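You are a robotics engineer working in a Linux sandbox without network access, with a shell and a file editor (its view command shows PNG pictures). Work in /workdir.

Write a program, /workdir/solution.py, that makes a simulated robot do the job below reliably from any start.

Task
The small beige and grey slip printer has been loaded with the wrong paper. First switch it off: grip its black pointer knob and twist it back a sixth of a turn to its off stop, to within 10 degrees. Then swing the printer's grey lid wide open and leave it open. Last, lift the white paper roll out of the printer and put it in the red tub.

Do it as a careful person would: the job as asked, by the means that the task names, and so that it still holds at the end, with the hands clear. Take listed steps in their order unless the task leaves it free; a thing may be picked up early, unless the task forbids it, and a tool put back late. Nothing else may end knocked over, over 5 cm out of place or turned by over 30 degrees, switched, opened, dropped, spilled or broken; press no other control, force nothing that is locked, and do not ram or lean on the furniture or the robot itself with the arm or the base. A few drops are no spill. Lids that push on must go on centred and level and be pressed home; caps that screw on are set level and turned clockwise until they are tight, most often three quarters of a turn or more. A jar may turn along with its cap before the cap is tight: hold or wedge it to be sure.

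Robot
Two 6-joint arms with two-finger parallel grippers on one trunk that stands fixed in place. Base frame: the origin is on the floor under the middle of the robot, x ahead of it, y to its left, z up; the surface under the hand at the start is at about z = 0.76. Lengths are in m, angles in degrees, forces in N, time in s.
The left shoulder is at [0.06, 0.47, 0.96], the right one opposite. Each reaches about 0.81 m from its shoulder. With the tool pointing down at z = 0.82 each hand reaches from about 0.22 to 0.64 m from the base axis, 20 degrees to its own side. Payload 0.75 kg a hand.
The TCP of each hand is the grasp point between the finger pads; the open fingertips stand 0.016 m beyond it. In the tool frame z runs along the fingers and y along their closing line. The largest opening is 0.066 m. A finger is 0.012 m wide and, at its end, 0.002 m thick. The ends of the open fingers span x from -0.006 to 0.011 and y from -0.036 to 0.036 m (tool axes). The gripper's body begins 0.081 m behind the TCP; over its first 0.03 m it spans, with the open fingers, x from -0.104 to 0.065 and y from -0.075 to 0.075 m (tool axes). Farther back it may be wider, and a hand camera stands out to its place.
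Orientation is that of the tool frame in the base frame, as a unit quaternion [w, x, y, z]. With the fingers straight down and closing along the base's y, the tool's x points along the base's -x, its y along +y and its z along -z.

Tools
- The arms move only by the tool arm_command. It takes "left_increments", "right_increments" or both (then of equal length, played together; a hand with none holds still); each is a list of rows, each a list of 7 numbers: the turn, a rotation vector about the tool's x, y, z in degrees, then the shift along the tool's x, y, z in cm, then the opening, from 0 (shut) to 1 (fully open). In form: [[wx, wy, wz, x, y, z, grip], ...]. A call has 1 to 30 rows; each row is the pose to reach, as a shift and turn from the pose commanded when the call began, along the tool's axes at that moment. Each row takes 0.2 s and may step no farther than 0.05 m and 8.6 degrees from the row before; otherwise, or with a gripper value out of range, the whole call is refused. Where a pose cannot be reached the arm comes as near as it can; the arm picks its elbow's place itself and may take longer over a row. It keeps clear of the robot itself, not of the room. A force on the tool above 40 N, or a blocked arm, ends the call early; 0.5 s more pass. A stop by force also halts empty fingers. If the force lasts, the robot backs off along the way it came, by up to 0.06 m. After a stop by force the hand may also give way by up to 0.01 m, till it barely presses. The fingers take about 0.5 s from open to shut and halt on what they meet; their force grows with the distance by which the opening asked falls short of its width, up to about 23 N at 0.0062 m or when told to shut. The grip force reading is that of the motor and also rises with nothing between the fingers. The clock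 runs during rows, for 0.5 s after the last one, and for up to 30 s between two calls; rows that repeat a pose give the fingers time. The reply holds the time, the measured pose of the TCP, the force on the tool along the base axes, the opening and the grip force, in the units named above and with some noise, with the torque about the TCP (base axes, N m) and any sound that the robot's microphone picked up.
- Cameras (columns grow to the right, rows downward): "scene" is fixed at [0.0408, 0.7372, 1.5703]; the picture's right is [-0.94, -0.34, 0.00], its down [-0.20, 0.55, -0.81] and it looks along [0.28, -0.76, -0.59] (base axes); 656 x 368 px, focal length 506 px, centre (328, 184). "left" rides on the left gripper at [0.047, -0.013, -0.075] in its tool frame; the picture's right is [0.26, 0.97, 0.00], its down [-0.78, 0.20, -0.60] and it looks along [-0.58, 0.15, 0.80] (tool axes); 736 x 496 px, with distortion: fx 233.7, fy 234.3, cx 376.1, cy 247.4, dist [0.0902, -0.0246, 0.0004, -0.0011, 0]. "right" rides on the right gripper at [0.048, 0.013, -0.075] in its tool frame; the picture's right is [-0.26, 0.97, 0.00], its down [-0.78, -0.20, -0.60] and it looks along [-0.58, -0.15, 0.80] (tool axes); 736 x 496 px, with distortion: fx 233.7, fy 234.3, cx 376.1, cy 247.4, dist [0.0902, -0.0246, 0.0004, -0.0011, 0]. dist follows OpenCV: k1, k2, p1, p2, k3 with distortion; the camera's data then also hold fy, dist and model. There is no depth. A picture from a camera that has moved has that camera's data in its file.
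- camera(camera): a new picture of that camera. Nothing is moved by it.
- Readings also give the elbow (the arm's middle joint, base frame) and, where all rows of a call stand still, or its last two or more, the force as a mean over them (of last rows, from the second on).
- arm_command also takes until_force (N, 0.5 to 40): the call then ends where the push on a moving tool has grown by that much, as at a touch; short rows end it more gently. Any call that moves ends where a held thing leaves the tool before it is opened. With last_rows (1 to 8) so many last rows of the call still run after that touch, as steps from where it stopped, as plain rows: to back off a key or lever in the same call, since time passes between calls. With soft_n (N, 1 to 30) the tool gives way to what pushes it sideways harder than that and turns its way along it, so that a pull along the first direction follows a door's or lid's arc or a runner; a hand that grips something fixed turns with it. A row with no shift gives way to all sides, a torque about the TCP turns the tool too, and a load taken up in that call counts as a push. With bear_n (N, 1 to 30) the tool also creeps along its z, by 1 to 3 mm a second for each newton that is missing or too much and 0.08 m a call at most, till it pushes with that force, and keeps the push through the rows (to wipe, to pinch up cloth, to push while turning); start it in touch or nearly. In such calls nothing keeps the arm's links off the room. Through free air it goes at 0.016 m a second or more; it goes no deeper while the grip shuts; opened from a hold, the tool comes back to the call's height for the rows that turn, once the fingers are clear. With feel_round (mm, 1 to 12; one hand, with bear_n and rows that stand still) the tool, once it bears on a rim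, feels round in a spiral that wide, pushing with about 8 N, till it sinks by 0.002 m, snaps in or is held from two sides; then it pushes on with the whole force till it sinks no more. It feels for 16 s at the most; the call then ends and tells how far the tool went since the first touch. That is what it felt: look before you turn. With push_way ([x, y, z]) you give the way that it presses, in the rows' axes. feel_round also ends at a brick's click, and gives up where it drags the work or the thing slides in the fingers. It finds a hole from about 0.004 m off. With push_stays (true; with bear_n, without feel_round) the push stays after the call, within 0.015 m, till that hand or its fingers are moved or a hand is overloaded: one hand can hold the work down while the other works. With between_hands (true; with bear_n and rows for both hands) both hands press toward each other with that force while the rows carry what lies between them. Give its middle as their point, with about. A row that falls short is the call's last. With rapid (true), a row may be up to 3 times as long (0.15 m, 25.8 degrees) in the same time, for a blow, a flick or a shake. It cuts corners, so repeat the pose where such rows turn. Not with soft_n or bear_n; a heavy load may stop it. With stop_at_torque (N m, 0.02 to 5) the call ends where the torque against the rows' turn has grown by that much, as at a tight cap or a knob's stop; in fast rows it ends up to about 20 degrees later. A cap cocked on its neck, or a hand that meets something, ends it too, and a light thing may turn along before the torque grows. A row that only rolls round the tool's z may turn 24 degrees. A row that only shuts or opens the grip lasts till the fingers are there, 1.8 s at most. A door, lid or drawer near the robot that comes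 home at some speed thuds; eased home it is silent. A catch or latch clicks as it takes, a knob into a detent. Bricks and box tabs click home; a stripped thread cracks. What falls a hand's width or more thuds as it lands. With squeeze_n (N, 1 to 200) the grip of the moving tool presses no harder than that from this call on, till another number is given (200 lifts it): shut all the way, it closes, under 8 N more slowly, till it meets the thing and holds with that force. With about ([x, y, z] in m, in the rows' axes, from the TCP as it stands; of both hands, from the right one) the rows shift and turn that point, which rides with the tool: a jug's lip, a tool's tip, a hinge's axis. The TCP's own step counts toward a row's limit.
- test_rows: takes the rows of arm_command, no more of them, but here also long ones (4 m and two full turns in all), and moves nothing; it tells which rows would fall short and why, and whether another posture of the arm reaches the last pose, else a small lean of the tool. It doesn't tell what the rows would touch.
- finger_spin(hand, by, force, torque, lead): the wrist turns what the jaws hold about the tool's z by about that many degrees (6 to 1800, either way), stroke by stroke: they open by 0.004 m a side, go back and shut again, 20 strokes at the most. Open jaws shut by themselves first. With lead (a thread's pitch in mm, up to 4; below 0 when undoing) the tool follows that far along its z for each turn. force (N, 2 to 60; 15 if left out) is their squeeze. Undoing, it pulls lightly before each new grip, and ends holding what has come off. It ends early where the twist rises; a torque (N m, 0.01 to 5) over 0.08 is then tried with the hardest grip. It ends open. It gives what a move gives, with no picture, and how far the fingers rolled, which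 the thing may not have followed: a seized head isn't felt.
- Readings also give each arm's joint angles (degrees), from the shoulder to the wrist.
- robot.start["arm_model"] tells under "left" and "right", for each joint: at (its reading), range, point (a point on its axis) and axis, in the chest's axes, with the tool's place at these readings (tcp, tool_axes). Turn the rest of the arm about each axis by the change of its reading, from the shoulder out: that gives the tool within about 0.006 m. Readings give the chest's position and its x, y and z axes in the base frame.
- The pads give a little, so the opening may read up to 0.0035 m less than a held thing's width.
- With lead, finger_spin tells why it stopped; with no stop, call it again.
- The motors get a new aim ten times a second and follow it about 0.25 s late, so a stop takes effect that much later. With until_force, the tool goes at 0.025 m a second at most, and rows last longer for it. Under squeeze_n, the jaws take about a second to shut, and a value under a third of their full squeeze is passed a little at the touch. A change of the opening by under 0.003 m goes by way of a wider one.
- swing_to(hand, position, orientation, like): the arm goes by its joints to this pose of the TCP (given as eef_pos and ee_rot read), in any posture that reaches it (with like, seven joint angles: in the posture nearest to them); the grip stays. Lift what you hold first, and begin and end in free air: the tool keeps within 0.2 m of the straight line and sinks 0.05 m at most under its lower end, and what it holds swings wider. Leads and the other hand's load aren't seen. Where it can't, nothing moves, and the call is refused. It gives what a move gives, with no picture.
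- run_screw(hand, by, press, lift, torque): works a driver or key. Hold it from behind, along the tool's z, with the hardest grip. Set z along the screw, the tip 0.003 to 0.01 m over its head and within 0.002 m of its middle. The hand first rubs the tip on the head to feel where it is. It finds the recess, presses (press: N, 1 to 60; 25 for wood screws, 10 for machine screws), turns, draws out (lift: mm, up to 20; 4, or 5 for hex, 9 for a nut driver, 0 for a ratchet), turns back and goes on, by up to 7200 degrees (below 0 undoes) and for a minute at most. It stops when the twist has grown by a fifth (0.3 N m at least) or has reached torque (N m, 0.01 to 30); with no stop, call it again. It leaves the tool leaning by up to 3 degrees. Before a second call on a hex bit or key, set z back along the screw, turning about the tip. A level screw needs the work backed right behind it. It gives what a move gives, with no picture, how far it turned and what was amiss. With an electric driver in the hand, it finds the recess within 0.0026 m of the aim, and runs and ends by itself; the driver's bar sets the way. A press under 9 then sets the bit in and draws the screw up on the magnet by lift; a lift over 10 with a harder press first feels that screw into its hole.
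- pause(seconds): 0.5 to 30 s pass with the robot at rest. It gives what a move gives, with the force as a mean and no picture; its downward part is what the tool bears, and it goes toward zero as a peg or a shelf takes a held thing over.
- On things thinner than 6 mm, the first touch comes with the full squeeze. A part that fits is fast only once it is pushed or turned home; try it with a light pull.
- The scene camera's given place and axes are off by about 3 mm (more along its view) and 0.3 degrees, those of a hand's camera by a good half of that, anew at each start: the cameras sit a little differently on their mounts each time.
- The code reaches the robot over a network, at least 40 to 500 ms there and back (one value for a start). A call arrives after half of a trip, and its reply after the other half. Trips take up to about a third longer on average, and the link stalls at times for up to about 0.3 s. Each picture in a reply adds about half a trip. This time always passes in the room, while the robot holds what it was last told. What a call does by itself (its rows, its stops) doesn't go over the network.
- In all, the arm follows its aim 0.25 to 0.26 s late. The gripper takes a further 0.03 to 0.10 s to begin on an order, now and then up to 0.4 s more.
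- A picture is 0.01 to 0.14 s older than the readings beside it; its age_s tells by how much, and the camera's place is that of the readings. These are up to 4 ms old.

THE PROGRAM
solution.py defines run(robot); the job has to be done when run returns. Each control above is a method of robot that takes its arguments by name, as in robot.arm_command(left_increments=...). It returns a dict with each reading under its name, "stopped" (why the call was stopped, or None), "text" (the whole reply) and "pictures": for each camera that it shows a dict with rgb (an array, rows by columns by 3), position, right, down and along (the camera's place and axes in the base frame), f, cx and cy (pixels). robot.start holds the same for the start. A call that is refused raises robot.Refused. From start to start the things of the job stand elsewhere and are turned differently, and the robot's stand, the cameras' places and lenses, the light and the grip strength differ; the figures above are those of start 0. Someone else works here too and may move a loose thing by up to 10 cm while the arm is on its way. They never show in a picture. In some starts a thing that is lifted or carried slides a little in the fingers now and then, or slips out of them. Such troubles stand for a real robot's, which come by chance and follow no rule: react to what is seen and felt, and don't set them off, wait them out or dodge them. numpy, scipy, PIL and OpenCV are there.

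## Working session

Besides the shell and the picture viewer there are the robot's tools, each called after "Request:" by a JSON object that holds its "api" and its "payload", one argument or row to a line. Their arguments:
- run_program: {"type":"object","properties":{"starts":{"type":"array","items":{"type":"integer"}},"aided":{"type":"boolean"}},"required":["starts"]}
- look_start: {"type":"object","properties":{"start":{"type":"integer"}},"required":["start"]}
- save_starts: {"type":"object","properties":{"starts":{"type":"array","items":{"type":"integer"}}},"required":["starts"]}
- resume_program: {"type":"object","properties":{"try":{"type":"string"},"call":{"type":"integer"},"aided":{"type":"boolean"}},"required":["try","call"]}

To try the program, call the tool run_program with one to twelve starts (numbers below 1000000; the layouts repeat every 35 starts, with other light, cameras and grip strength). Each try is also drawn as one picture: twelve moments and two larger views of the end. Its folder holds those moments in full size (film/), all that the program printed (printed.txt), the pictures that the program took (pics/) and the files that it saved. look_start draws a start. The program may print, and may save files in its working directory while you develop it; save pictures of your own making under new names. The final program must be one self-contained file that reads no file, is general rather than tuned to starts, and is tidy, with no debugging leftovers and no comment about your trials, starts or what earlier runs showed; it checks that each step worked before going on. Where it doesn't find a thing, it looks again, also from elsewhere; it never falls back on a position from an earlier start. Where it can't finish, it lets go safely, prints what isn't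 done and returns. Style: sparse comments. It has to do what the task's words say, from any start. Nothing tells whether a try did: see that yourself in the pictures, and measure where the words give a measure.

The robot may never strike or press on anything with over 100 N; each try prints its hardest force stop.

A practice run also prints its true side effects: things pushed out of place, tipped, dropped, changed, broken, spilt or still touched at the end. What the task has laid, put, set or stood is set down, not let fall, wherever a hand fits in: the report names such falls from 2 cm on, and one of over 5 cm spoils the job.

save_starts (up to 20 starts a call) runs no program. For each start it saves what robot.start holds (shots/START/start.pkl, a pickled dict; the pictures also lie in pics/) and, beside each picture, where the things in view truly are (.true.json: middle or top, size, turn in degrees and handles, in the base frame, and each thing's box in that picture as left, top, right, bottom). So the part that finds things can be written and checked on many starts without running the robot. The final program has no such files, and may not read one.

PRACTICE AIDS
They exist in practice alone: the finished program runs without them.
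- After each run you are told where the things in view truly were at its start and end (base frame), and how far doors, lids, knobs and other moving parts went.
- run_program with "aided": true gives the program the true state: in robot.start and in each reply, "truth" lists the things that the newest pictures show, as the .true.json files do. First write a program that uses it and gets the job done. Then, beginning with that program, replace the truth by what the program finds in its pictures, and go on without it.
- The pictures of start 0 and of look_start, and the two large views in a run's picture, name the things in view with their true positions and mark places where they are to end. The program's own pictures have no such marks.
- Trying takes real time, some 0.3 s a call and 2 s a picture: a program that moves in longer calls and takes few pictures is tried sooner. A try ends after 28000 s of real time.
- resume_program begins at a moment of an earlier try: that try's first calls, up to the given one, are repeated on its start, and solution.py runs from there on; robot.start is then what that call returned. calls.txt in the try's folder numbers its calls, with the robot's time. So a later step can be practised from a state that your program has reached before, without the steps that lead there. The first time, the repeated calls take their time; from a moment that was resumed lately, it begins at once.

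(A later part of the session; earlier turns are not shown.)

```bash
cd /workdir; cat dev/p2.py; cat dev/tail.py; cat dev/build.py
```

```text
# The robot

DOWN = np.diag([-1.0, 1.0, -1.0])
FINGERTIP, OPENING = np.array([0.003, 0, 0.017]), 0.066
MOUNT = pose(Rot.from_rotvec([-25.674, -33.380, 100.820], degrees=True).as_matrix(), [0.04715, 0.0126, -0.0743])
FINGER_EDGES = np.vstack([
    edges([(0.0116, -0.0724, -0.0204), (0.0084, -0.0336, 0.0191),
           (-0.0009, -0.0331, 0.0176), (-0.0380, -0.0491, -0.0434)], -1, 0.0015, 0.001),
    edges([(0.0124, 0.0645, -0.0204), (0.0088, 0.0335, 0.0191),
           (-0.0002, 0.0327, 0.0176), (-0.0417, 0.0457, -0.0434)], 1, 0.0015, 0.001)])
FINGER_OUTLINE = edges([(0.023, 0.05, -0.05), (0.024, 0.03, -0.042), (0.022, 0.018, -0.035),
                        (0.0088, 0.001, 0.019), (-0.0005, 0, 0.0178), (-0.021, 0.004, -0.056),
                        (-0.022, 0.005, -0.075), (0.015, 0.05, -0.075)], step=0.008, trim=0)[:, :3]

# How far each joint trails its command: against its last motion, and always.
JOINT_DRAG = np.radians([0.15, 0.91, 0.34, 0.10, 0.11, 0.19])
JOINT_SAG = np.radians([0.01, -0.82, 0.09, -0.01, -0.21, 0.07])
# With the wrist farther than this from the shoulder, joint friction reads as a push on the tool.
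WRIST_REACH, WRIST_BEHIND = 0.54, 0.2


class Trouble(Exception):
    pass


def hand(tip, yaw=0.0, pitch=0.0):
    """Tool pose with the fingertips at a point, pointing down and by pitch degrees ahead."""
    R = rot("z", yaw) @ rot("y", -pitch) @ DOWN
    return pose(R, tip - R @ FINGERTIP)


def above(T, height):
    return pose(p=[0, 0, height]) @ T


class Arm:
    def __init__(self, robot, side):
        self.robot, self.side = robot, side
        model, chest = robot.start["arm_model"][side], np.array(robot.start["chest position"])
        self.joints = norm(model["axis"], axis=1) > 0.5
        self.axes, self.points = np.array(model["axis"])[self.joints], (model["point"] + chest)[self.joints]
        self.home, self.home_tcp = np.radians(model["at"])[self.joints], model["tcp"] + chest
        self.misreading, self.drag, self.grip = np.zeros(6), np.zeros(6), 1.0
        self.note(robot.start)
        self.command = self.reading

    def note(self, reply):
        w, x, y, z = reply[f"{self.side}_ee_rot"]
        self.reading = pose(Rot.from_quat([x, y, z, w]).as_matrix(), reply[f"{self.side}_eef_pos"])
        self.angles = np.radians(reply[f"{self.side}_joint angles"])[self.joints]
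        self.gap, self.support = reply[f"{self.side}_finger_gap"], reply[f"{self.side}_force"][2]

    @property
    def at(self):
        return nudge(self.reading, self.misreading)

    def kinematics(self, angles, drag):
        """The Jacobian, and the joints' expected lag behind their command."""
        T, axes, points = np.eye(4), [], []
        for axis, point, angle in zip(self.axes, self.points, angles - self.home):
            axes.append(T[:3, :3] @ axis)
            points.append(apply(T, point))
            R = Rot.from_rotvec(axis * angle).as_matrix()
            T = T @ pose(R, point - R @ point)
        lag = JOINT_DRAG * drag + JOINT_SAG
        lag[1] *= (norm((points[4] - points[1])[:2]) / 0.5) ** 0.4
        return np.c_[axes, np.cross(axes, apply(T, self.home_tcp) - points)].T, lag

    def eased(self, T):
        """T, leaned about the fingertips as far as it takes to keep the elbow bent."""
        tip = apply(T, FINGERTIP)
        for _ in range(20):
            out = apply(T, [0, 0, -WRIST_BEHIND]) - self.points[1]
            if norm(out) < WRIST_REACH:
                break
            axis = np.cross(T[:3, 2], out)
            R = Rot.from_rotvec(axis / norm(axis), degrees=True).as_matrix()
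            T = pose(R, tip - R @ tip) @ T
        return T

    def send(self, commands, **options):
        for k in range(0, len(commands), 30):
            steps = [inv(self.command) @ T for T in commands[k:k + 30]]
            rows = [np.r_[np.degrees(rotvec(S[:3, :3])), 100 * S[:3, 3], self.grip].tolist() for S in steps]
            reply = self.robot.arm_command(**{f"{self.side}_increments": rows}, **options)
            self.note(reply)
            if reply["stopped"] or "out of reach" in reply["text"]:
                if DEBUG: log_stop(self, reply)
                self.command = self.reading
                return False
            self.command = self.command @ steps[-1]
        return True

    def move(self, *goals, step=0.025):
        """Go through the poses, leading the soft joints by their lag. False if the arm was stopped."""
        T, angles, commands = self.reading, self.angles, []
        J, lag = self.kinematics(angles, self.drag)
        rest = gap_to(self.command, T) - J @ lag
        for goal in goals:
            way = gap_to(nudge(goal, -self.misreading), T)
            count = 1 + int(max(norm(way[3:]) / step, norm(way[:3]) / np.radians(5)))
            for _ in range(count):
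                turn = np.linalg.lstsq(J, way / count, rcond=1e-3)[0]
                T, angles = nudge(T, way / count), angles + turn
                self.drag += (np.sign(turn) - self.drag) * (1 - np.exp(-np.abs(turn) / np.radians(0.25)))
                rest *= np.exp(-norm(way[3:]) / count / 0.15)
                J, lag = self.kinematics(angles, self.drag)
                commands.append(nudge(T, J @ lag + rest))
        done = self.send(commands + commands[-1:])
        if DEBUG: log_move(self, goals[-1], len(commands))
        return done

    def miss(self, goal):
        return norm(gap_to(goal, self.at)[3:] * [1, 1, 0.5])

    def reach(self, *goals, within=0.006, step=0.025):
        going = self.move(*goals, step=step)
        for _ in range(3):
            miss = self.miss(goals[-1])
            if going and miss > within:
                going = self.move(goals[-1], step=0.01) and self.miss(goals[-1]) < max(0.8 * miss, 0.004)
        if not going:
            raise Trouble("the arm was stopped on its way")

    def lower(self, goal, margin, beyond=0.0):
        """Come down on the goal, the last part in short steps. True if a touch ended it."""
        if not self.move(above(goal, margin), step=0.008):
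            return True
        unloaded = max(self.support, 4)
        for height in np.arange(margin - 0.003, -beyond - 0.001, -0.003):
            going = self.move(above(goal, height))
            if not going or self.at[2, 3] - goal[2, 3] > height + 0.001 and self.support > unloaded + 5:
                return True
        return False

    def fingers(self, gap, **options):
        self.grip, before = gap / OPENING, np.inf
        for _ in range(6):
            self.send([self.command] * 2, **options)
            if abs(self.gap - gap) < 0.001 or abs(self.gap - before) < 0.0005:
                break
            before = self.gap

    def holds(self, width):
        return self.grip == 0 and abs(self.gap - width) < 0.005


import pickle, io, contextlib, traceback, copy
np.set_printoptions(suppress=True, linewidth=220, legacy='1.25')
DEBUG = True
LOG, STATE = [], {}
class Spy:
    def __init__(s, robot): s._r = robot; s.start = robot.start; s.Refused = robot.Refused
    def __getattr__(s, n):
        def call(**k):
            r = getattr(s._r, n)(**k); STATE['n'] = STATE.get('n', 0) + 1; STATE['last'] = r
            if 'time_s' in r: STATE['reading'] = {k: v for k, v in r.items() if k not in ('text', 'pictures')}
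            if r.get('heard'): print('   HEARD', r['heard'], 'call', STATE['n'])
            return r
        return call
def truths():
    return {t['name']: t for t in STATE['last'].get('truth', []) if 'centre' in t and t['name'] in ('printer lid', 'printer power switch', 'paper roll', 'rejects tub', 'slip printer')}
def log_move(arm, goal, n):
    r = STATE['reading']
    print('    mv', STATE['n'], 't', r['time_s'], 'rows', n, 'at', arm.at[:3, 3].round(3), 'err', (-gap_to(goal, arm.at) * ([57.3] * 3 + [1000] * 3)).round(1), 'F', r[arm.side + '_force'], 'elb', r[arm.side + '_joint angles'][3], 'gap', arm.gap, r[arm.side + '_finger_force'])
def log_stop(arm, r):
    print('STOP' if arm.gap > .012 else ' stop', STATE['n'], [l[:150] for l in r['text'].split('\n') if not l.startswith(('left_', 'right_', 'chest', 'time_s')) and 'allow a turn' not in l], r[arm.side + '_force'], arm.gap)
def log_view(job, view, cam):
    LOG.append(dict(cam=cam, view=view.__dict__, rgb=STATE['last']['pictures'][cam]['rgb'], printer=job.printer, tub=job.tub, gap=job.arm.gap, mount=job.mount, call=STATE['n'], truth=truths(), tag=''))
    print('  PIC', len(LOG) - 1, cam, 'call', STATE['n'], {k[-4:]: t.get('now', t['centre']) for k, t in truths().items()} or '')
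def peek(job, tag):
    if not PEEK: return print('PEEK', tag, 'gap', job.arm.gap, 'call', STATE['n'])
    keep = job.arm.misreading, job.mount, job.mount_fit
    print('PEEK', tag, 'gap', job.arm.gap); v = job.hand_view(); LOG[-1]['tag'] = tag
    if 'tub' not in tag and 'end' not in tag: job.register(copy.copy(v))
    job.arm.misreading, job.mount, job.mount_fit = keep
_run = run
def run(robot):
    b = io.StringIO()
    try:
        with contextlib.redirect_stdout(b): _run(Spy(robot))
    except Exception: b.write(traceback.format_exc()); print(traceback.format_exc()[-600:])
    open('trace.txt', 'w').write(b.getvalue())
    print('; '.join(l for l in b.getvalue().split('\n') if l[:1].strip() and not l.startswith('PEEK'))[:500])
    for l in LOG: l['view'] = {k: v for k, v in l['view'].items() if k != 'image'}
    pickle.dump(LOG, open('log.pkl', 'wb'))
import sys,re
mode=sys.argv[1] if len(sys.argv)>1 else 'dev'
s=''.join(open(f'/workdir/dev/p{i}.py').read() for i in (1,2,3))
open('/workdir/dev/core.py','w').write(s+'\nDEBUG = False\n')
if mode=='final':
    s=''.join(l for l in s.splitlines(True) if 'DEBUG' not in l)
else:
    s+=open('/workdir/dev/tail.py').read()+f"PEEK = {mode=='peek'}\n"
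    for f in sys.argv[2:]: s+=open(f).read()
open('/workdir/solution.py','w').write(s); compile(s,'s','exec'); print(mode,len(s.splitlines()),'lines')
```

```bash
cd /workdir; cat dev/p3.py
```

```text
# The job

ATTEMPTS = 6
CARRY_HEIGHT = 0.155


class Job:
    def __init__(self, robot):
        self.robot, self.arm = robot, Arm(robot, "right")
        self.mount, self.mount_fit = MOUNT, 0.5
        self.printer = self.tub = self.knob = self.lid = self.held = None

    def hand_view(self):
        view = View(self.robot.camera(camera="right")["pictures"]["right"])
        tool, view.T = view.T @ inv(MOUNT), MOUNT
        if self.arm.gap > OPENING - 0.0005 and self.mount_fit < 0.9:
            shift, good, _ = fit_edges(view, np.eye(4), FINGER_EDGES, [1e-5] * 3 + [0.003] * 3, (12, 8, 5, 3, 2))
            if good.mean() > self.mount_fit:
                self.mount, self.mount_fit = inv(shift) @ MOUNT, good.mean()
        view.T = self.mount
        for side in (-1, 1):
            outline = view.project((FINGER_OUTLINE + [0, self.arm.gap / 2, 0]) * [1, side, 1])
            cv2.fillPoly(view.free, [outline.clip(-3000, 3000).round().astype(np.int32)], 0)
        view.free = cv2.erode(view.free, np.ones((7, 7), np.uint8), borderValue=0)
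        view.T = nudge(tool, self.arm.misreading) @ self.mount
        if DEBUG: log_view(self, view, 'right')
        return view

    def scene_view(self):
        view = View(self.robot.camera(camera="scene")["pictures"]["scene"])
        if DEBUG: log_view(self, view, 'scene')
        return view

    def search(self, find, name):
        """Places at which the thing may be: by the scene camera, then by the hand's from over the bench."""
        for y in (None, -0.2, -0.38, -0.02):
            if y is not None:
                self.arm.reach(self.arm.eased(hand([0.27, y, BENCH + 0.25])))
            for look in [self.scene_view] if y is None else [self.hand_view, self.scene_view]:
                found = find(look())
                if found is not None:
                    yield found
        raise Trouble(f"the {name} is not to be seen")

    def on_printer(self, point, yaw=0.0, pitch=0.0, depth=0.0):
        return self.arm.eased(self.printer @ hand(point, yaw, pitch)) @ pose(p=[0, 0, depth])

    def register(self, view, guess=None):
        """Correct the arm's idea of where it is by the printer's edges in a hand picture."""
        sigma = [0.012] * 3 + [0.005] * 3 if guess is None else [0.06] * 3 + [0.015] * 3
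        guess = self.printer if guess is None else guess
        fits = []
        for dx, dy in ((0, 0), (0.006, 0), (-0.006, 0), (0, 0.006), (0, -0.006)):
            for rear in (LID_EDGES, WALL_EDGES):
                T, good, seen = fit_edges(view, guess, np.vstack([DECK_EDGES, rear]), sigma,
                                          (12, 8, 5, 3, 2), [0, 0, 0, dx, dy, 0])
                fits.append((good.sum() / max(seen.sum(), 50), T))
            share, T = max(fits, key=lambda f: f[0])
            if share > 0.93:
                break
        if DEBUG: print('  REG', len(fits), round(share, 2), seen.sum(), (gap_to(T, self.printer) * ([57.3] * 3 + [1000] * 3)).round(1), 'tip', (1000 * apply(inv(T) @ self.arm.at, FINGERTIP)).round(1))
        if share < 0.75:
            return False
        fix = self.printer @ inv(T)
        self.arm.misreading = gap_to(fix @ self.arm.at, self.arm.reading)
        view.T = fix @ view.T
        return True

    def locate_printer(self):
        for self.printer in self.search(find_printer, "printer"):
            for _ in range(3):
                self.arm.reach(self.on_printer([-0.03, 0, 0.13], 0, 5))
                view = self.hand_view()
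                seen = find_printer(view, self.printer[:2, 3], 0.25)
                if seen is not None and norm(gap_to(seen, self.printer) * [0, 0, 0.3, 1, 1, 0]) > 0.04:
                    self.printer = seen
                elif self.register(view, self.printer if seen is None else seen):
                    return
            self.printer = None

    def look_from(self, point, yaw=0.0, pitch=0.0):
        if self.printer is None:
            self.locate_printer()
        goal = self.on_printer(point, yaw, pitch)
        for _ in range(3):
            self.arm.reach(goal, within=0.004)
            view = self.hand_view()
            if self.register(view) and self.arm.miss(goal) < 0.008:
                return view
        raise Trouble("the printer is not where it was")

    def look_down_on(self, T):
        self.arm.reach(self.arm.eased(hand([T[0, 3] - 0.03, T[1, 3], BENCH + 0.19])))
        return self.hand_view()

    def rise_to(self, height):
        way = BENCH + height - apply(self.arm.at, FINGERTIP)[2]
        if way > 0:
            self.arm.reach(self.arm.eased(above(self.arm.at, way)), step=0.012)

    def park_left_arm(self):
        left = Arm(self.robot, "left")
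        for _ in range(3):
            if left.at[1, 3] < 0.3:
                left.move(pose(DOWN, [0.26, 0.4, 1.15]))

    # The knob

    def knob_is_off(self):
        for point in ([-0.01, 0.02, 0.06], [0.01, 0.01, 0.05], [-0.03, 0.02, 0.05]):
            self.knob = pointer_angle(self.look_from(point), self.printer)
            if DEBUG: print('KNOB', self.knob)
            if self.knob is not None:
                return abs(self.knob) < 5
        raise Trouble("the knob's pointer is not to be seen")

    def twist_knob(self):
        def on_blade(angle):
            return self.on_printer(KNOB + [0, 0, KNOB_TOP - overlap / 2], angle, depth=overlap / 2)

        self.look_from(KNOB + [0, 0, 0.04], self.knob)
        overlap = 0.0075
        for _ in range(3):
            self.arm.fingers(0.03)
            self.arm.lower(on_blade(self.knob), 0.006)
            self.arm.fingers(0, squeeze_n=15)
            if DEBUG: peek(self, 'knob grip')
            if self.arm.holds(BLADE_WIDTH):
                self.arm.move(*map(on_blade, np.linspace(self.knob, 6, 16)[1:]))
                break
            # A wider grip is on the knob's round base, a narrower one above its blade.
            overlap -= 0.0025 * np.sign(self.arm.gap - BLADE_WIDTH)
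        if DEBUG: peek(self, 'knob turned')
        self.arm.fingers(0.03)
        self.rise_to(DECK_HEIGHT + 0.045)
        self.arm.fingers(OPENING)

    # The lid

    def lid_is_open(self):
        for point in ([0.02, 0, 0.07], [0.0, -0.01, 0.1]):
            self.lid = lid_angle(self.look_from(point, 0, 10), self.printer)
            if DEBUG: print('LID', self.lid)
            if self.lid is not None:
                return self.lid > LID_STOP - 10
        raise Trouble("the lid is not to be seen")

    def swing_lid(self):
        if self.lid:
            self.push_lid()
        else:
            self.lift_lid()

    def lift_lid(self):
        """Carry the lid by its tab well over its tipping point."""
        def on_tab(angle):
            return self.on_printer(apply(lid_pose(angle), TAB), 0, 15 + angle / 3, depth=0.003)

        self.look_from(TAB + [0, 0, 0.03], 0, 15)
        self.arm.lower(on_tab(0), 0.009)
        self.arm.fingers(0, squeeze_n=12)
        if DEBUG: peek(self, 'tab grip')
        if self.arm.holds(TAB_WIDTH):
            self.arm.move(*map(on_tab, range(3, 82, 3)))
        if DEBUG: peek(self, 'arc end')
        self.arm.fingers(OPENING)
        self.rise_to(DECK_HEIGHT + 0.11)
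        self.arm.reach(self.on_printer([0.05, 0, 0.11], 0, 20))

    def push_lid(self):
        def before_underside(angle, distance, height=0.045):
            x, _, z = apply(lid_pose(angle), [[x, 0, LID_Z] for x in LID_X[::-1]]).T
            return self.on_printer([np.interp(height, z, x) - distance, 0, height], 0, 45)

        self.arm.fingers(0.02)
        self.arm.reach(before_underside(self.lid, 0.045), within=0.004)
        self.arm.move(before_underside(LID_STOP, 0.007), step=0.006)
        if DEBUG: peek(self, 'push end')
        self.arm.reach(before_underside(self.lid, 0.06))
        self.arm.fingers(OPENING)

    # The roll

    def locate_tub(self):
        guesses = self.search(find_tub, "tub")
        while True:
            guess = next(guesses) if self.tub is None else self.tub
            for _ in range(3):
                view = self.look_down_on(guess)
                self.tub = find_tub(view, guess[:2, 3], 0.3)
                if DEBUG: print('TUB', None if self.tub is None else self.tub[:2, 3].round(3))
                if self.tub is None:
                    break
                if norm(self.tub[:2, 3] - guess[:2, 3]) < 0.04:
                    return view
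                guess, self.tub = self.tub, None

    def roll_is_in_tub(self):
        if self.arm.holds(ROLL_LENGTH):
            return False
        roll = find_roll(self.locate_tub(), self.tub[:2, 3], 0.09)
        if DEBUG: print('IN', None if roll is None else (1000 * (inv(self.tub) @ roll)[:3, 3]).round())
        return roll is not None and all(np.abs((inv(self.tub) @ roll)[:2, 3]) < np.array(TUB_RIM) / 2 - 0.02)

    def move_roll(self):
        if not self.arm.holds(ROLL_LENGTH):
            self.pick_roll()
        self.rise_to(CARRY_HEIGHT)
        if DEBUG: peek(self, 'lift end')
        for _ in range(5):
            if self.tub is None:
                self.locate_tub()
            place = apply(self.tub, [0, 0, ROLL_RADIUS - TUB_DEPTH])
            self.carry_over(place)
            before, self.tub = self.tub, find_tub(self.hand_view(), self.tub[:2, 3], 0.25)
            if DEBUG: print('SHIFT', None if self.tub is None else (1000 * (self.tub - before)[:2, 3]).round())
            if self.tub is not None and norm(self.tub[:2, 3] - before[:2, 3]) < 0.012:
                return self.set_down(place)
        raise Trouble("the tub does not stay in sight")

    def roll_in_bay(self, view, roll):
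        roll, good, _ = fit_edges(view, roll, ROLL_EDGES, [1e-5, 1e-5, 0.02, 0.0005, 0.005, 0.0005], (12, 8, 5, 3, 2))
        if DEBUG: print('ROLL', good.mean().round(2), (1000 * apply(inv(self.printer), roll[:3, 3])).round(1))
        return good.mean(), roll

    def stray_roll(self):
        for guess in self.search(find_roll, "roll"):
            roll = find_roll(self.look_down_on(guess), guess[:2, 3], 0.15)
            if roll is not None:
                return roll

    def pick_roll(self):
        share, roll = self.roll_in_bay(self.look_from([0.03, 0, 0.07], 0, 10), self.printer @ pose(p=BAY))
        in_bay = share > 0.6
        if not in_bay:
            roll = self.stray_roll()
        grasp = hand([0.002, 0, ROLL_RADIUS / 2], 0, 20 if in_bay else 0)
        goal = self.arm.eased(roll @ grasp)
        for _ in range(4):
            self.arm.reach(above(goal, 0.03), within=0.0015)
            view = self.hand_view()
            if in_bay and not self.register(view):
                raise Trouble("the printer is not where it was")
            share, roll = self.roll_in_bay(view, roll) if in_bay else fit_roll(view, roll)
            if share < 0.45:
                raise Trouble("the roll is not where it was")
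            goal = self.arm.eased(roll @ grasp)
            if self.arm.miss(above(goal, 0.03)) < 0.002:
                break
        self.arm.lower(goal, 0.018)
        self.arm.fingers(0, squeeze_n=200)
        self.held = apply(inv(self.arm.at), roll[:3, 3])
        if DEBUG: peek(self, 'roll grip')
        if not self.arm.holds(ROLL_LENGTH):
            raise Trouble("the fingers missed the roll")

    def holding_roll_at(self, place, yaw, pitch):
        R = hand(place, yaw, pitch)[:3, :3]
        R = self.arm.eased(pose(R, place - R @ self.held))[:3, :3]
        return pose(R, place - R @ self.held)

    def carry_over(self, place, yaw=0.0):
        self.arm.reach(self.holding_roll_at([*place[:2], BENCH + CARRY_HEIGHT - ROLL_RADIUS / 2], yaw, 0))
        if not self.arm.holds(ROLL_LENGTH):
            raise Trouble("the roll slipped out")

    def set_down(self, place, yaw=0.0):
        goal = self.holding_roll_at(place, yaw, 10)
        self.arm.lower(goal, 0.018, 0.012)
        if DEBUG: peek(self, 'in tub')
        if self.arm.at[2, 3] > goal[2, 3] + 0.025:
            raise Trouble("the roll did not get all the way down")
        self.arm.fingers(OPENING)
        self.rise_to(CARRY_HEIGHT)

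    # Retrying

    def back_off(self):
        if not self.arm.holds(ROLL_LENGTH):
            self.arm.fingers(min(self.arm.gap + 0.02, OPENING))
            self.printer = None
            self.rise_to(0.2)
            self.arm.fingers(OPENING)

    def let_go(self):
        if self.arm.holds(ROLL_LENGTH):
            self.rise_to(CARRY_HEIGHT)
            self.carry_over(apply(self.printer, BAY), heading(self.printer))
            self.set_down(apply(self.printer, BAY), heading(self.printer))
        self.back_off()

    def attempt(self, action):
        try:
            return action()
        except (Trouble, self.robot.Refused) as trouble:
            print(f"Trouble: {trouble}")
            if action != self.back_off:
                self.attempt(self.back_off)

    def achieve(self, is_done, action):
        for _ in range(ATTEMPTS):
            done = self.attempt(is_done)
            if done:
                return True
            if done is not None:
                self.attempt(action)
        return self.attempt(is_done)


def run(robot):
    job = Job(robot)
    steps = [("switch the printer off", job.knob_is_off, job.twist_knob),
             ("swing the lid wide open", job.lid_is_open, job.swing_lid),
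             ("put the roll in the tub", job.roll_is_in_tub, job.move_roll),
             ("see that the lid has stayed open", job.lid_is_open, job.swing_lid)]
    job.attempt(job.park_left_arm)
    job.tub = find_tub(job.scene_view())
    while steps and job.achieve(*steps[0][1:]):
        steps.pop(0)
    job.attempt(job.let_go)
    print("Not done: " + "; ".join(step[0] for step in steps) if steps else "Done.")
```

```bash
cd /workdir; ls runs/011_start6 runs/011_start6/*/ | head -60; grep -n -A200 "^LID 9" runs/011_start6/trace.txt | cut -c1-200 | head -190
```

```text
runs/011_start6:
calls.txt
film
film.png
log.pkl
pics
printed.txt
solution.py
trace.txt

runs/011_start6/film/:
00_0s.png
01_10s.png
02_26s.png
03_43s.png
04_64s.png
05_81s.png
06_94s.png
07_107s.png
08_128s.png
09_144s.png
10_172s.png
11_197s.png

runs/011_start6/pics/:
000_left.json
000_left.png
000_right.json
000_right.png
000_scene.json
000_scene.png
002_scene.json
002_scene.png
003_scene.json
003_scene.png
005_right.json
005_right.png
007_right.json
007_right.png
010_right.json
010_right.png
019_right.json
019_right.png
022_right.json
022_right.png
028_right.json
028_right.png
030_right.json
030_right.png
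032_right.json
032_right.png
041_right.json
041_right.png
044_right.json
044_right.png
052_right.json
052_right.png
055_right.json
055_right.png
057_right.json
62:LID 96.0
63-    mv 44 t 64.0 rows 13 at [ 0.262 -0.349  0.969] err [ 0.9 -0.6 -0.3 -1.   0.2  1.7] F [10.8, 8.2, -0.3] elb 128.8 gap 0.066 0.1
64-  PIC 13 right call 45 {'itch': 0.0, ' lid': 100.0, 'roll': [0.43, -0.05, 0.806], ' tub': [0.285, -0.344, 0.785]}
65-   outline 0.92 [ 0.288 -0.356  0.808] 4 [0.  1.5 0. ]
66-TUB [ 0.288 -0.356]
67-   outline 0.45 [ 0.352 -0.495  0.794] -114 [3. 3. 0.]
68-   outline 0.4 [ 0.354 -0.494  0.794] -92 [4.5 3.  0. ]
69-IN None
70-    mv 46 t 68.1 rows 13 at [ 0.383 -0.056  0.93 ] err [ 0.3 -0.3 -0.2  0.2  1.3  0.5] F [-12.8, -21.0, -4.1] elb 66.5 gap 0.066 0.1
71-  PIC 14 right call 47 {'itch': 0.0, ' lid': 100.0, 'roll': [0.43, -0.05, 0.806], 'nter': [0.372, -0.05, 0.803], ' tub': [0.285, -0.344, 0.785]}
72-  REG 2 0.98 113 [-0.1  0.1 -0.1 -0.  -0.1 -0.2] tip [30.2  1.4 70.7]
73-ROLL 1.0 [ 80.   -0.1 -35.8]
74-    mv 48 t 70.1 rows 4 at [ 0.432 -0.056  0.872] err [-0.   0.1  0.2  0.5  1.5  1.8] F [0.1, 0.1, 4.2] elb 70.3 gap 0.066 0.1
75-    mv 49 t 71.2 rows 1 at [ 0.432 -0.057  0.87 ] err [ 0.  -0.  -0.2  0.3  0.6  0.1] F [6.0, 9.6, 1.1] elb 70.7 gap 0.066 0.0
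76-  PIC 15 right call 50 {'itch': 0.0, ' lid': 100.0, 'roll': [0.43, -0.05, 0.806], 'nter': [0.372, -0.05, 0.803], ' tub': [0.285, -0.344, 0.785]}
77-  REG 2 1.0 66 [-0.1  0.1  0.5 -1.2  0.6 -0. ] tip [83.4 -0.9 11.5]
78-ROLL 0.5 [ 79.9   1.2 -35.6]
79-    mv 51 t 72.7 rows 1 at [ 0.433 -0.058  0.87 ] err [-0.1 -0.2 -0.3  1.2 -1.5 -0. ] F [0.9, 0.0, 1.0] elb 70.7 gap 0.066 0.2
80-    mv 52 t 73.8 rows 1 at [ 0.431 -0.057  0.87 ] err [-0.   0.3  0.5 -0.9 -0.1 -0.3] F [-9.8, -15.4, -1.8] elb 70.7 gap 0.066 0.0
81-  PIC 16 right call 53 {'itch': 0.0, ' lid': 100.0, 'roll': [0.43, -0.05, 0.806], 'nter': [0.372, -0.05, 0.803], ' tub': [0.285, -0.344, 0.785]}
82-  REG 2 0.94 68 [ 0.  -0.   0.  -0.  -0.1  0.2] tip [80.9  1.1 10.8]
83-ROLL 0.57 [ 79.7   1.1 -35.3]
84-    mv 54 t 75.4 rows 2 at [ 0.432 -0.056  0.862] err [ 0.4 -0.4 -0.1 -0.   1.   3.3] F [0.4, -0.9, 4.1] elb 71.4 gap 0.066 0.0
85-    mv 55 t 76.5 rows 1 at [ 0.431 -0.057  0.855] err [-0.3 -0.  -0.1 -0.8 -0.1 -0.6] F [-0.6, -0.2, 5.1] elb 71.4 gap 0.066 0.0
86-    mv 56 t 77.6 rows 1 at [ 0.432 -0.056  0.853] err [-0.1 -0.  -0.1  0.1  0.1  0. ] F [2.4, 4.3, 6.1] elb 71.5 gap 0.066 0.2
87-    mv 57 t 78.7 rows 1 at [ 0.432 -0.057  0.849] err [ 0.   0.3 -0.   0.4 -0.4 -0.4] F [2.2, 4.8, 5.8] elb 71.7 gap 0.066 0.0
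88-    mv 58 t 79.8 rows 1 at [ 0.434 -0.057  0.846] err [ 0.2 -0.1 -0.3  1.9 -0.5 -0.3] F [3.6, 3.7, 5.9] elb 72.1 gap 0.066 0.0
89-    mv 59 t 80.9 rows 1 at [ 0.431 -0.057  0.842] err [ 0.1 -0.1 -0.  -1.1 -0.5 -1.5] F [5.3, 6.1, 4.7] elb 72.8 gap 0.066 0.0
90-    mv 60 t 82.0 rows 1 at [ 0.43  -0.057  0.842] err [-0.1 -0.   0.5 -1.4  0.   1.2] F [-12.8, -18.8, 1.8] elb 72.7 gap 0.066 0.1
91-PEEK roll grip gap 0.0577
92-  PIC 17 right call 63 {'itch': 0.0, ' lid': 100.0, 'roll': [0.43, -0.05, 0.806], 'nter': [0.372, -0.05, 0.803], ' tub': [0.285, -0.344, 0.785]}
93-  REG 10 0.65 54 [-0.2 -0.1  0.2 -0.6  1.4  0.9] tip [ 81.5  -0.2 -17.8]
94-    mv 64 t 87.4 rows 8 at [ 0.43  -0.058  0.922] err [-0.8  0.7  0.  -1.1 -1.5 -9.6] F [-1.2, -1.2, -11.4] elb 65.1 gap 0.0577 32.8
95-PEEK lift end gap 0.0577
96-  PIC 18 right call 65 {'itch': 0.0, ' lid': 100.0, 'roll': [0.428, -0.05, 0.886], 'nter': [0.372, -0.05, 0.803], ' tub': [0.285, -0.344, 0.785]}
97- stop 66 ['stopped in row 12 (right hand): the held thing left the tool; the commanded pose is now the measured one'] [-9.5, -7.3, -1.1] 0.0
98-    mv 66 t 90.7 rows 14 at [ 0.334 -0.27   0.936] err [ 0.3 -6.1  0.4 36.5 85.6  4.1] F [-9.5, -7.3, -1.1] elb 115.9 gap 0.0 23.4
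99-Trouble: the arm was stopped on its way
100-    mv 68 t 93.7 rows 4 at [ 0.339 -0.264  0.969] err [-0.1  0.2  0.1  3.1  3.7 -8. ] F [0.1, -0.6, -9.6] elb 110.3 gap 0.02 0.0
101-    mv 69 t 94.8 rows 1 at [ 0.336 -0.267  0.979] err [ 0.2 -0.4 -0.1  0.4  1.3  1.5] F [8.8, 7.0, -2.9] elb 110.3 gap 0.02 0.0
102-    mv 71 t 98.2 rows 5 at [ 0.263 -0.353  0.965] err [ 0.5 -0.9  0.3  2.9  3.  -2. ] F [10.8, 9.1, 1.0] elb 129.4 gap 0.0656 0.1
103-  PIC 19 right call 72 {'itch': 0.0, ' lid': 100.0, 'roll': [0.357, -0.168, 0.794], ' tub': [0.285, -0.344, 0.785]}
104-   outline 0.92 [ 0.289 -0.358  0.808] 2 [0.  1.5 0. ]
105-TUB [ 0.289 -0.358]
106-   outline 0.44 [ 0.352 -0.498  0.794] -114 [3.  1.5 0. ]
107-   outline 0.38 [ 0.358 -0.497  0.794] -96 [4.5 3.  0. ]
108-IN None
109-  PIC 20 scene call 73 {'itch': 0.0, ' lid': 100.0, 'roll': [0.357, -0.168, 0.794], ' tub': [0.285, -0.344, 0.785]}
110-   printer 0.73 0 0.99 True
111-    mv 74 t 102.9 rows 13 at [ 0.327 -0.056  0.988] err [ 0.3 -0.4  0.3  2.8  2.4 -1.6] F [-10.9, -22.0, -7.2] elb 63.9 gap 0.0656 0.0
112-  PIC 21 right call 75 {'itch': 0.0, ' lid': 100.0, 'roll': [0.357, -0.168, 0.794], 'nter': [0.372, -0.05, 0.803], ' tub': [0.285, -0.344, 0.785]}
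113-   printer 0.66 0 0.93 True
114-  REG 2 0.95 150 [ 0.5 -0.4 -1.1  2.7 -1.3  0.4] tip [-28.9   4.3 128.2]
115-    mv 76 t 105.0 rows 4 at [ 0.381 -0.054  0.932] err [-0.   0.   0.3 -2.   4.3  3.1] F [-0.7, 0.7, 5.0] elb 65.6 gap 0.0656 0.0
116-    mv 77 t 106.1 rows 1 at [ 0.384 -0.058  0.926] err [-0.3  0.1 -0.1  0.6  0.2 -3. ] F [11.5, 18.2, 2.1] elb 66.9 gap 0.0656 0.1
117-  PIC 22 right call 78 {'itch': 0.0, ' lid': 100.0, 'roll': [0.357, -0.168, 0.794], 'nter': [0.372, -0.05, 0.803], ' tub': [0.285, -0.344, 0.785]}
118-  REG 10 0.86 110 [-0.3  0.2  0.5 -0.9 -0.2 -0.4] tip [31.3 -0.4 67.5]
119-ROLL 0.39 [ 80.   -3.2 -36. ]
120-  PIC 23 scene call 79 {'itch': 0.0, ' lid': 100.0, 'roll': [0.357, -0.168, 0.794], 'nter': [0.372, -0.05, 0.803], ' tub': [0.285, -0.344, 0.785]}
121-   outline 1.48 [ 0.36  -0.175  0.794] 0 [0. 0. 0.]
122-   roll fit 92 92 92 [ 0.36  -0.176  0.794] [0. 0. 1.]
123-   outline 1.44 [ 0.358 -0.176  0.794] -142 [0.  1.5 0. ]
124-   roll fit 83 92 92 [ 0.36  -0.176  0.794] [0. 1. 0.]
125-    mv 80 t 109.1 rows 6 at [ 0.337 -0.173  0.965] err [ 0.5 -0.6  0.2  4.3  2.9 -1.9] F [12.0, 15.5, -0.3] elb 92.5 gap 0.0656 0.0
126-  PIC 24 right call 81 {'itch': 0.0, ' lid': 100.0, 'roll': [0.357, -0.168, 0.794], 'nter': [0.372, -0.05, 0.803], ' tub': [0.285, -0.344, 0.785]}
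127-   outline 1.78 [ 0.361 -0.177  0.794] -4 [0. 0. 0.]
128-   roll fit 88 88 88 [ 0.36  -0.177  0.794] [0. 0. 1.]
129-   outline 1.52 [ 0.356 -0.176  0.794] -50 [0.  1.5 0. ]
130-   roll fit 18 92 92 [ 0.357 -0.177  0.793] [0. 1. 0.]
131-    mv 82 t 111.6 rows 5 at [ 0.368 -0.174  0.862] err [ 0.4 -0.3 -0.1  3.   2.8  3.5] F [1.5, 2.5, 7.1] elb 97.0 gap 0.0656 0.1
132-    mv 83 t 112.7 rows 1 at [ 0.365 -0.178  0.857] err [-0.1  0.3 -0.  -0.  -0.7 -1.4] F [4.0, 4.8, 5.3] elb 97.8 gap 0.0656 0.0
133-  PIC 25 right call 84 {'itch': 0.0, ' lid': 100.0, 'roll': [0.357, -0.168, 0.794], 'nter': [0.372, -0.05, 0.803], ' tub': [0.285, -0.344, 0.785]}
134-   roll fit 80 80 80 [ 0.358 -0.176  0.793] [0. 0. 1.]
135-    mv 85 t 114.1 rows 1 at [ 0.364 -0.177  0.856] err [-0.1  0.1  0.3  0.6 -0.9 -1. ] F [7.3, 7.6, 0.0] elb 97.9 gap 0.0656 0.1
136-  PIC 26 right call 86 {'itch': 0.0, ' lid': 100.0, 'roll': [0.357, -0.168, 0.794], 'nter': [0.372, -0.05, 0.803], ' tub': [0.285, -0.344, 0.785]}
137-   roll fit 80 80 80 [ 0.358 -0.176  0.794] [0. 0. 1.]
138-    mv 87 t 115.8 rows 2 at [ 0.363 -0.174  0.847] err [-0.1 -0.3  0.2 -0.5  2.   1.8] F [-0.2, -1.0, 4.1] elb 98.5 gap 0.0656 0.1
139-    mv 88 t 116.8 rows 1 at [ 0.363 -0.176  0.843] err [ 0.1 -0.1 -0.1 -0.4  0.3  0.4] F [2.7, 3.6, 7.1] elb 99.0 gap 0.0656 0.1
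140-    mv 89 t 118.0 rows 1 at [ 0.362 -0.177  0.838] err [-0.2  0.3 -0.1 -1.  -0.4 -1.4] F [-4.1, -3.3, 4.0] elb 99.0 gap 0.0656 0.0
141-    mv 90 t 119.0 rows 1 at [ 0.363 -0.177  0.836] err [-0.2  0.4 -0.1 -0.6 -0.5 -0.4] F [-3.1, -1.6, 4.7] elb 99.0 gap 0.0656 0.0
142-    mv 91 t 120.2 rows 1 at [ 0.365 -0.174  0.835] err [ 0.5 -0.4  0.1  1.4  2.   1. ] F [1.2, 1.4, 5.7] elb 99.1 gap 0.0656 0.0
143-    mv 92 t 121.3 rows 1 at [ 0.364 -0.176  0.831] err [ 0.2 -0.1  0.1  0.3  0.7  0.2] F [2.8, 2.8, 6.0] elb 99.5 gap 0.0656 0.1
144-    mv 93 t 122.4 rows 1 at [ 0.364 -0.177  0.827] err [-0.6 -0.2 -0.4  0.5 -0.9 -0.6] F [-1.4, -1.6, 4.7] elb 99.5 gap 0.0656 0.1
145-PEEK roll grip gap 0.0576
146-  PIC 27 right call 96 {'itch': 0.0, ' lid': 100.0, 'roll': [0.356, -0.169, 0.794], 'nter': [0.372, -0.05, 0.803], ' tub': [0.285, -0.344, 0.785]}
147-  REG 10 0.12 12 [-0.  -0.2  0.3 -0.1  0.1  0.1] tip [   6.9 -119.1  -32.1]
148- stop 97 ['stopped in row 10 (right hand): the held thing left the tool; the commanded pose is now the measured one'] [4.3, 5.8, 5.3] 0.0
149-    mv 97 t 127.9 rows 9 at [ 0.365 -0.174  0.927] err [ 0.2 -0.2 -0.1  1.   3.1 -5.3] F [4.3, 5.8, 5.3] elb 91.7 gap 0.0 25.8
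150-Trouble: the arm was stopped on its way
151-    mv 99 t 131.2 rows 5 at [ 0.362 -0.177  0.963] err [ -1.5   1.4  -0.1  -1.9  -2.8 -13.6] F [-0.8, -0.8, -10.4] elb 86.4 gap 0.0202 0.0
152-    mv 100 t 132.4 rows 2 at [ 0.363 -0.174  0.978] err [ 0.2 -0.   0.1 -0.8  0.3  1.4] F [2.9, 2.5, -5.9] elb 85.7 gap 0.0202 0.1
153-    mv 102 t 136.7 rows 9 at [ 0.263 -0.358  0.966] err [ 0.5 -0.6 -0.1  1.5 -0.4 -0.8] F [11.2, 8.3, 1.6] elb 129.8 gap 0.0659 0.0
154-  PIC 28 right call 103 {'itch': 0.0, ' lid': 100.0, 'roll': [0.361, -0.173, 0.794], ' tub': [0.285, -0.344, 0.785]}
155-   outline 0.92 [ 0.287 -0.358  0.808] 4 [0.  1.5 0. ]
156-TUB [ 0.287 -0.358]
157-   outline 0.45 [ 0.351 -0.503  0.794] 66 [3.  1.5 0. ]
158-   outline 0.39 [ 0.353 -0.503  0.794] -86 [4.5 1.5 0. ]
159-IN None
160-  PIC 29 scene call 104 {'itch': 0.0, ' lid': 100.0, 'roll': [0.361, -0.173, 0.794], ' tub': [0.285, -0.344, 0.785]}
161-   printer 0.73 0 0.99 True
162-    mv 105 t 141.3 rows 13 at [ 0.324 -0.06   0.985] err [-0.   0.   0.  -0.6 -1.7 -4. ] F [-9.8, -20.2, -7.9] elb 66.2 gap 0.0659 0.1
163-  PIC 30 right call 106 {'itch': 0.0, ' lid': 100.0, 'roll': [0.361, -0.173, 0.794], 'nter': [0.372, -0.05, 0.803], ' tub': [0.285, -0.344, 0.785]}
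164-   printer 0.67 0 0.91 True
165-  REG 2 0.93 150 [ 0.3 -0.2 -0.4  1.4  0.1  0.6] tip [-31.7  -1.3 125.4]
166-    mv 107 t 143.5 rows 4 at [ 0.382 -0.059  0.93 ] err [-0.3  0.2  0.1 -0.6 -1.   1.1] F [-4.2, -4.2, 4.2] elb 66.8 gap 0.0659 0.0
167-  PIC 31 right call 108 {'itch': 0.0, ' lid': 100.0, 'roll': [0.361, -0.173, 0.794], 'nter': [0.372, -0.05, 0.803], ' tub': [0.285, -0.344, 0.785]}
168-  REG 10 0.89 111 [-0.3  0.2  0.4 -1.2 -0.3 -0.3] tip [30.3 -1.3 71.5]
169-ROLL 0.39 [ 80.   -3.5 -36. ]
170-  PIC 32 scene call 109 {'itch': 0.0, ' lid': 100.0, 'roll': [0.361, -0.173, 0.794], 'nter': [0.372, -0.05, 0.803], ' tub': [0.285, -0.344, 0.785]}
171-   outline 1.47 [ 0.364 -0.178  0.794] -6 [0.  1.5 0. ]
172-   roll fit 92 92 92 [ 0.364 -0.181  0.794] [0. 0. 1.]
173-   outline 1.43 [ 0.364 -0.18   0.794] -128 [1.5 1.5 0. ]
174-   roll fit 83 92 92 [ 0.364 -0.18   0.794] [0. 1. 0.]
175-    mv 110 t 146.5 rows 6 at [ 0.336 -0.18   0.965] err [ 0.1 -0.1 -0.  -0.4  1.2 -2. ] F [9.9, 12.8, -0.9] elb 93.5 gap 0.0659 0.1
176-  PIC 33 right call 111 {'itch': 0.0, ' lid': 100.0, 'roll': [0.361, -0.173, 0.794], 'nter': [0.372, -0.05, 0.803], ' tub': [0.285, -0.344, 0.785]}
177-   outline 1.81 [ 0.365 -0.182  0.794] -2 [0. 0. 0.]
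178-   roll fit 88 88 88 [ 0.364 -0.182  0.794] [0. 0. 1.]
179-   outline 1.54 [ 0.36  -0.182  0.794] -50 [0. 0. 0.]
180-   roll fit 18 92 92 [ 0.359 -0.182  0.793] [0. 1. 0.]
181-    mv 112 t 148.9 rows 5 at [ 0.366 -0.184  0.859] err [-0.  -0.   0.4 -3.2 -1.9  0.9] F [-1.6, -0.7, 3.7] elb 99.0 gap 0.0659 0.1
182-    mv 113 t 150.0 rows 1 at [ 0.371 -0.183  0.859] err [-0.2 -0.1 -0.3  1.4 -1.   1.3] F [-9.6, -10.0, 2.5] elb 97.9 gap 0.0659 0.0
183-    mv 114 t 151.1 rows 1 at [ 0.37  -0.182  0.857] err [-0.   0.1 -0.1  0.9  0.1 -0.7] F [-9.6, -8.9, 0.9] elb 97.9 gap 0.0659 0.0
184-  PIC 34 right call 115 {'itch': 0.0, ' lid': 100.0, 'roll': [0.361, -0.173, 0.794], 'nter': [0.372, -0.05, 0.803], ' tub': [0.285, -0.344, 0.785]}
185-   roll fit 80 80 80 [ 0.362 -0.181  0.793] [0. 0. 1.]
186-    mv 116 t 152.5 rows 1 at [ 0.367 -0.179  0.856] err [-0.  -0.  -0.1 -0.6  1.8 -1. ] F [8.2, 7.2, -1.1] elb 98.1 gap 0.0659 0.0
187-    mv 117 t 153.6 rows 1 at [ 0.365 -0.182  0.853] err [-0.1  0.3  0.5 -2.4 -0.9 -3.9] F [12.6, 14.9, -4.6] elb 98.8 gap 0.0659 0.0
188-    mv 118 t 154.7 rows 1 at [ 0.368 -0.181  0.857] err [-0.1  0.1 -0.5  0.5 -0.1 -0.5] F [-0.8, -1.2, -9.8] elb 98.1 gap 0.0659 0.1
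189-  PIC 35 right call 119 {'itch': 0.0, ' lid': 100.0, 'roll': [0.361, -0.173, 0.794], 'nter': [0.372, -0.05, 0.803], ' tub': [0.285, -0.344, 0.785]}
190-   roll fit 80 80 80 [ 0.362 -0.181  0.793] [0. 0. 1.]
191-    mv 120 t 156.4 rows 2 at [ 0.369 -0.179  0.851] err [ 0.4 -0.5 -0.1  1.9  1.7  5.3] F [2.2, 3.1, 6.1] elb 98.6 gap 0.0659 0.1
192-    mv 121 t 157.5 rows 1 at [ 0.367 -0.182  0.842] err [ 0.2 -0.2  0.3 -0.2 -0.4 -0.6] F [-0.3, 0.0, 4.6] elb 99.5 gap 0.0659 0.0
193-    mv 122 t 158.6 rows 1 at [ 0.366 -0.182  0.838] err [-0.2  0.3  0.1 -1.2 -1.2 -1.4] F [-11.3, -11.5, 1.3] elb 99.3 gap 0.0659 0.0
194-    mv 123 t 159.7 rows 1 at [ 0.368 -0.182  0.838] err [-0.4  0.1 -0.4  0.2 -1.   1.4] F [-8.0, -8.7, 3.6] elb 99.2 gap 0.0659 0.0
195-    mv 124 t 160.8 rows 1 at [ 0.369 -0.179  0.835] err [ 0.4 -0.3  0.3  1.7  1.8  1.1] F [3.6, 4.0, 6.7] elb 99.2 gap 0.0659 0.0
196-    mv 125 t 161.9 rows 1 at [ 0.366 -0.181  0.83 ] err [ 0.2 -0.  -0.1 -1.  -0.3 -0.3] F [4.1, 3.2, 6.8] elb 100.0 gap 0.0659 0.1
197-    mv 126 t 163.0 rows 1 at [ 0.366 -0.183  0.826] err [-0.3  0.2 -0.1 -1.4 -1.6 -1.9] F [-10.3, -10.3, 2.2] elb 100.0 gap 0.0659 0.0
198-PEEK roll grip gap 0.0576
199-  PIC 36 right call 129 {'itch': 0.0, ' lid': 100.0, 'roll': [0.361, -0.175, 0.794], 'nter': [0.372, -0.05, 0.803], ' tub': [0.285, -0.344, 0.785]}
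200-  REG 10 0.22 12 [ 0.  -0.5  0.5 -0.4 -0.  -0.1] tip [   9.  -124.2  -33.3]
201-    mv 130 t 169.0 rows 9 at [ 0.366 -0.184  0.926] err [-0.6  0.6  0.4 -0.8 -2.2 -5.7] F [-1.1, -1.0, -11.8] elb 92.5 gap 0.0576 32.8
202-PEEK lift end gap 0.0576
203-  PIC 37 right call 131 {'itch': 0.0, ' lid': 100.0, 'roll': [0.358, -0.175, 0.895], 'nter': [0.372, -0.05, 0.803], ' tub': [0.285, -0.344, 0.785]}
204-    mv 132 t 171.8 rows 8 at [ 0.29  -0.359  0.931] err [ 0.1 -0.2  0.1 -1.4 -0.2  0.8] F [12.6, 8.9, -1.5] elb 130.3 gap 0.0576 33.3
205-  PIC 38 right call 133 {'itch': 0.0, ' lid': 100.0, 'roll': [0.283, -0.347, 0.899], ' tub': [0.285, -0.344, 0.785]}
206-   outline 0.34 [ 0.287 -0.356  0.808] 4 [30.  3.  0.]
207-SHIFT [0. 2.]
208-    mv 134 t 175.3 rows 11 at [ 0.285 -0.358  0.849] err [ 0.4 -0.2 -0.3 -0.   0.6  1.9] F [2.7, 0.5, 7.6] elb 145.2 gap 0.0576 32.7
209-    mv 135 t 176.4 rows 1 at [ 0.285 -0.359  0.844] err [-0.  -0.1  0.2 -0.4 -0.6 -0.9] F [0.8, 1.0, 6.1] elb 145.7 gap 0.0576 32.9
210-    mv 136 t 177.5 rows 1 at [ 0.285 -0.359  0.841] err [-0.   0.   0.2 -0.  -0.3 -0.2] F [-0.3, -0.6, 6.4] elb 145.8 gap 0.0576 32.7
211-    mv 137 t 178.6 rows 1 at [ 0.285 -0.358  0.838] err [-0.1  0.2 -0.4 -0.4  0.2 -0.2] F [-1.0, -1.5, 7.3] elb 145.8 gap 0.0576 33.5
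212-    mv 138 t 179.7 rows 1 at [ 0.286 -0.359  0.836] err [-0.2 -0.2  0.1  0.3 -0.1  0.9] F [1.9, 1.8, 7.4] elb 146.1 gap 0.0576 32.9
213-    mv 139 t 180.8 rows 1 at [ 0.286 -0.358  0.833] err [ 0.2 -0.2  0.2  0.1  0.2  0. ] F [1.2, 2.2, 7.1] elb 146.4 gap 0.0576 33.1
214-    mv 140 t 181.9 rows 1 at [ 0.285 -0.359  0.83 ] err [ 0.1 -0.1 -0.2 -0.4 -0.7  0. ] F [-1.6, -0.3, 8.9] elb 146.6 gap 0.0576 33.5
215-    mv 141 t 183.0 rows 1 at [ 0.286 -0.359  0.829] err [ 0.  -0.2 -0.2  0.2 -0.3  2.6] F [-7.1, -4.9, 17.5] elb 146.6 gap 0.0576 32.8
216-PEEK in tub gap 0.0576
217-  PIC 39 right call 142 {'itch': 0.0, ' lid': 100.0, 'roll': [0.285, -0.352, 0.797], ' tub': [0.285, -0.344, 0.785]}
218-    mv 144 t 187.3 rows 9 at [ 0.283 -0.359  0.931] err [ 0.3 -0.1  0.  -1.4 -0.2 -0.8] F [2.0, 0.1, -11.7] elb 137.0 gap 0.0662 0.0
219-    mv 145 t 188.6 rows 2 at [ 0.261 -0.357  0.967] err [ 0.  -0.4  0.4  1.1 -0.9  0. ] F [-0.3, 0.7, -11.5] elb 129.6 gap 0.0662 0.1
220-  PIC 40 right call 146 {'itch': 0.0, ' lid': 100.0, 'roll': [0.274, -0.351, 0.797], ' tub': [0.285, -0.344, 0.785]}
221-   outline 0.76 [ 0.287 -0.358  0.808] 4 [0. 0. 0.]
222-TUB [ 0.287 -0.358]
223-   outline 1.9 [ 0.279 -0.365  0.794] 0 [0. 0. 0.]
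224-   roll fit 86 88 88 [ 0.277 -0.364  0.797] [0. 0. 1.]
225-   outline 1.61 [ 0.275 -0.365  0.794] -82 [0.  1.5 0. ]
226-   roll fit 30 92 92 [ 0.274 -0.364  0.793] [0. 1. 0.]
227-IN [-10.  -6. -11.]
228-    mv 147 t 192.7 rows 13 at [ 0.371 -0.056  0.929] err [-0.2  0.2  0.2 -1.5  1.8 -0.1] F [-11.5, -20.7, -3.5] elb 68.3 gap 0.0662 0.0
229-  PIC 41 right call 148 {'itch': 0.0, ' lid': 100.0, 'roll': [0.274, -0.351, 0.797], 'nter': [0.372, -0.05, 0.803], ' tub': [0.285, -0.344, 0.785]}
230-  REG 10 0.9 136 [-0.1  0.1 -0.  -0.   0.2  0.3] tip [18.4  1.5 69.6]
231-   bay 190.0 [227. 226.]
232-   lid [0.34 0.27 0.35 0.4  0.42 0.45 0.48 0.46 0.49 0.56 0.7  0.74 0.79 0.81 0.87 0.84 0.71] 0.8794174755320829
233:LID 97.0
234-    mv 150 t 196.1 rows 5 at [ 0.37  -0.057  0.97 ] err [-0.6  0.2  0.2 -1.1 -1.2 -7.1] F [0.9, 1.2, -9.1] elb 63.5 gap 0.0662 0.0
235-Done.
```

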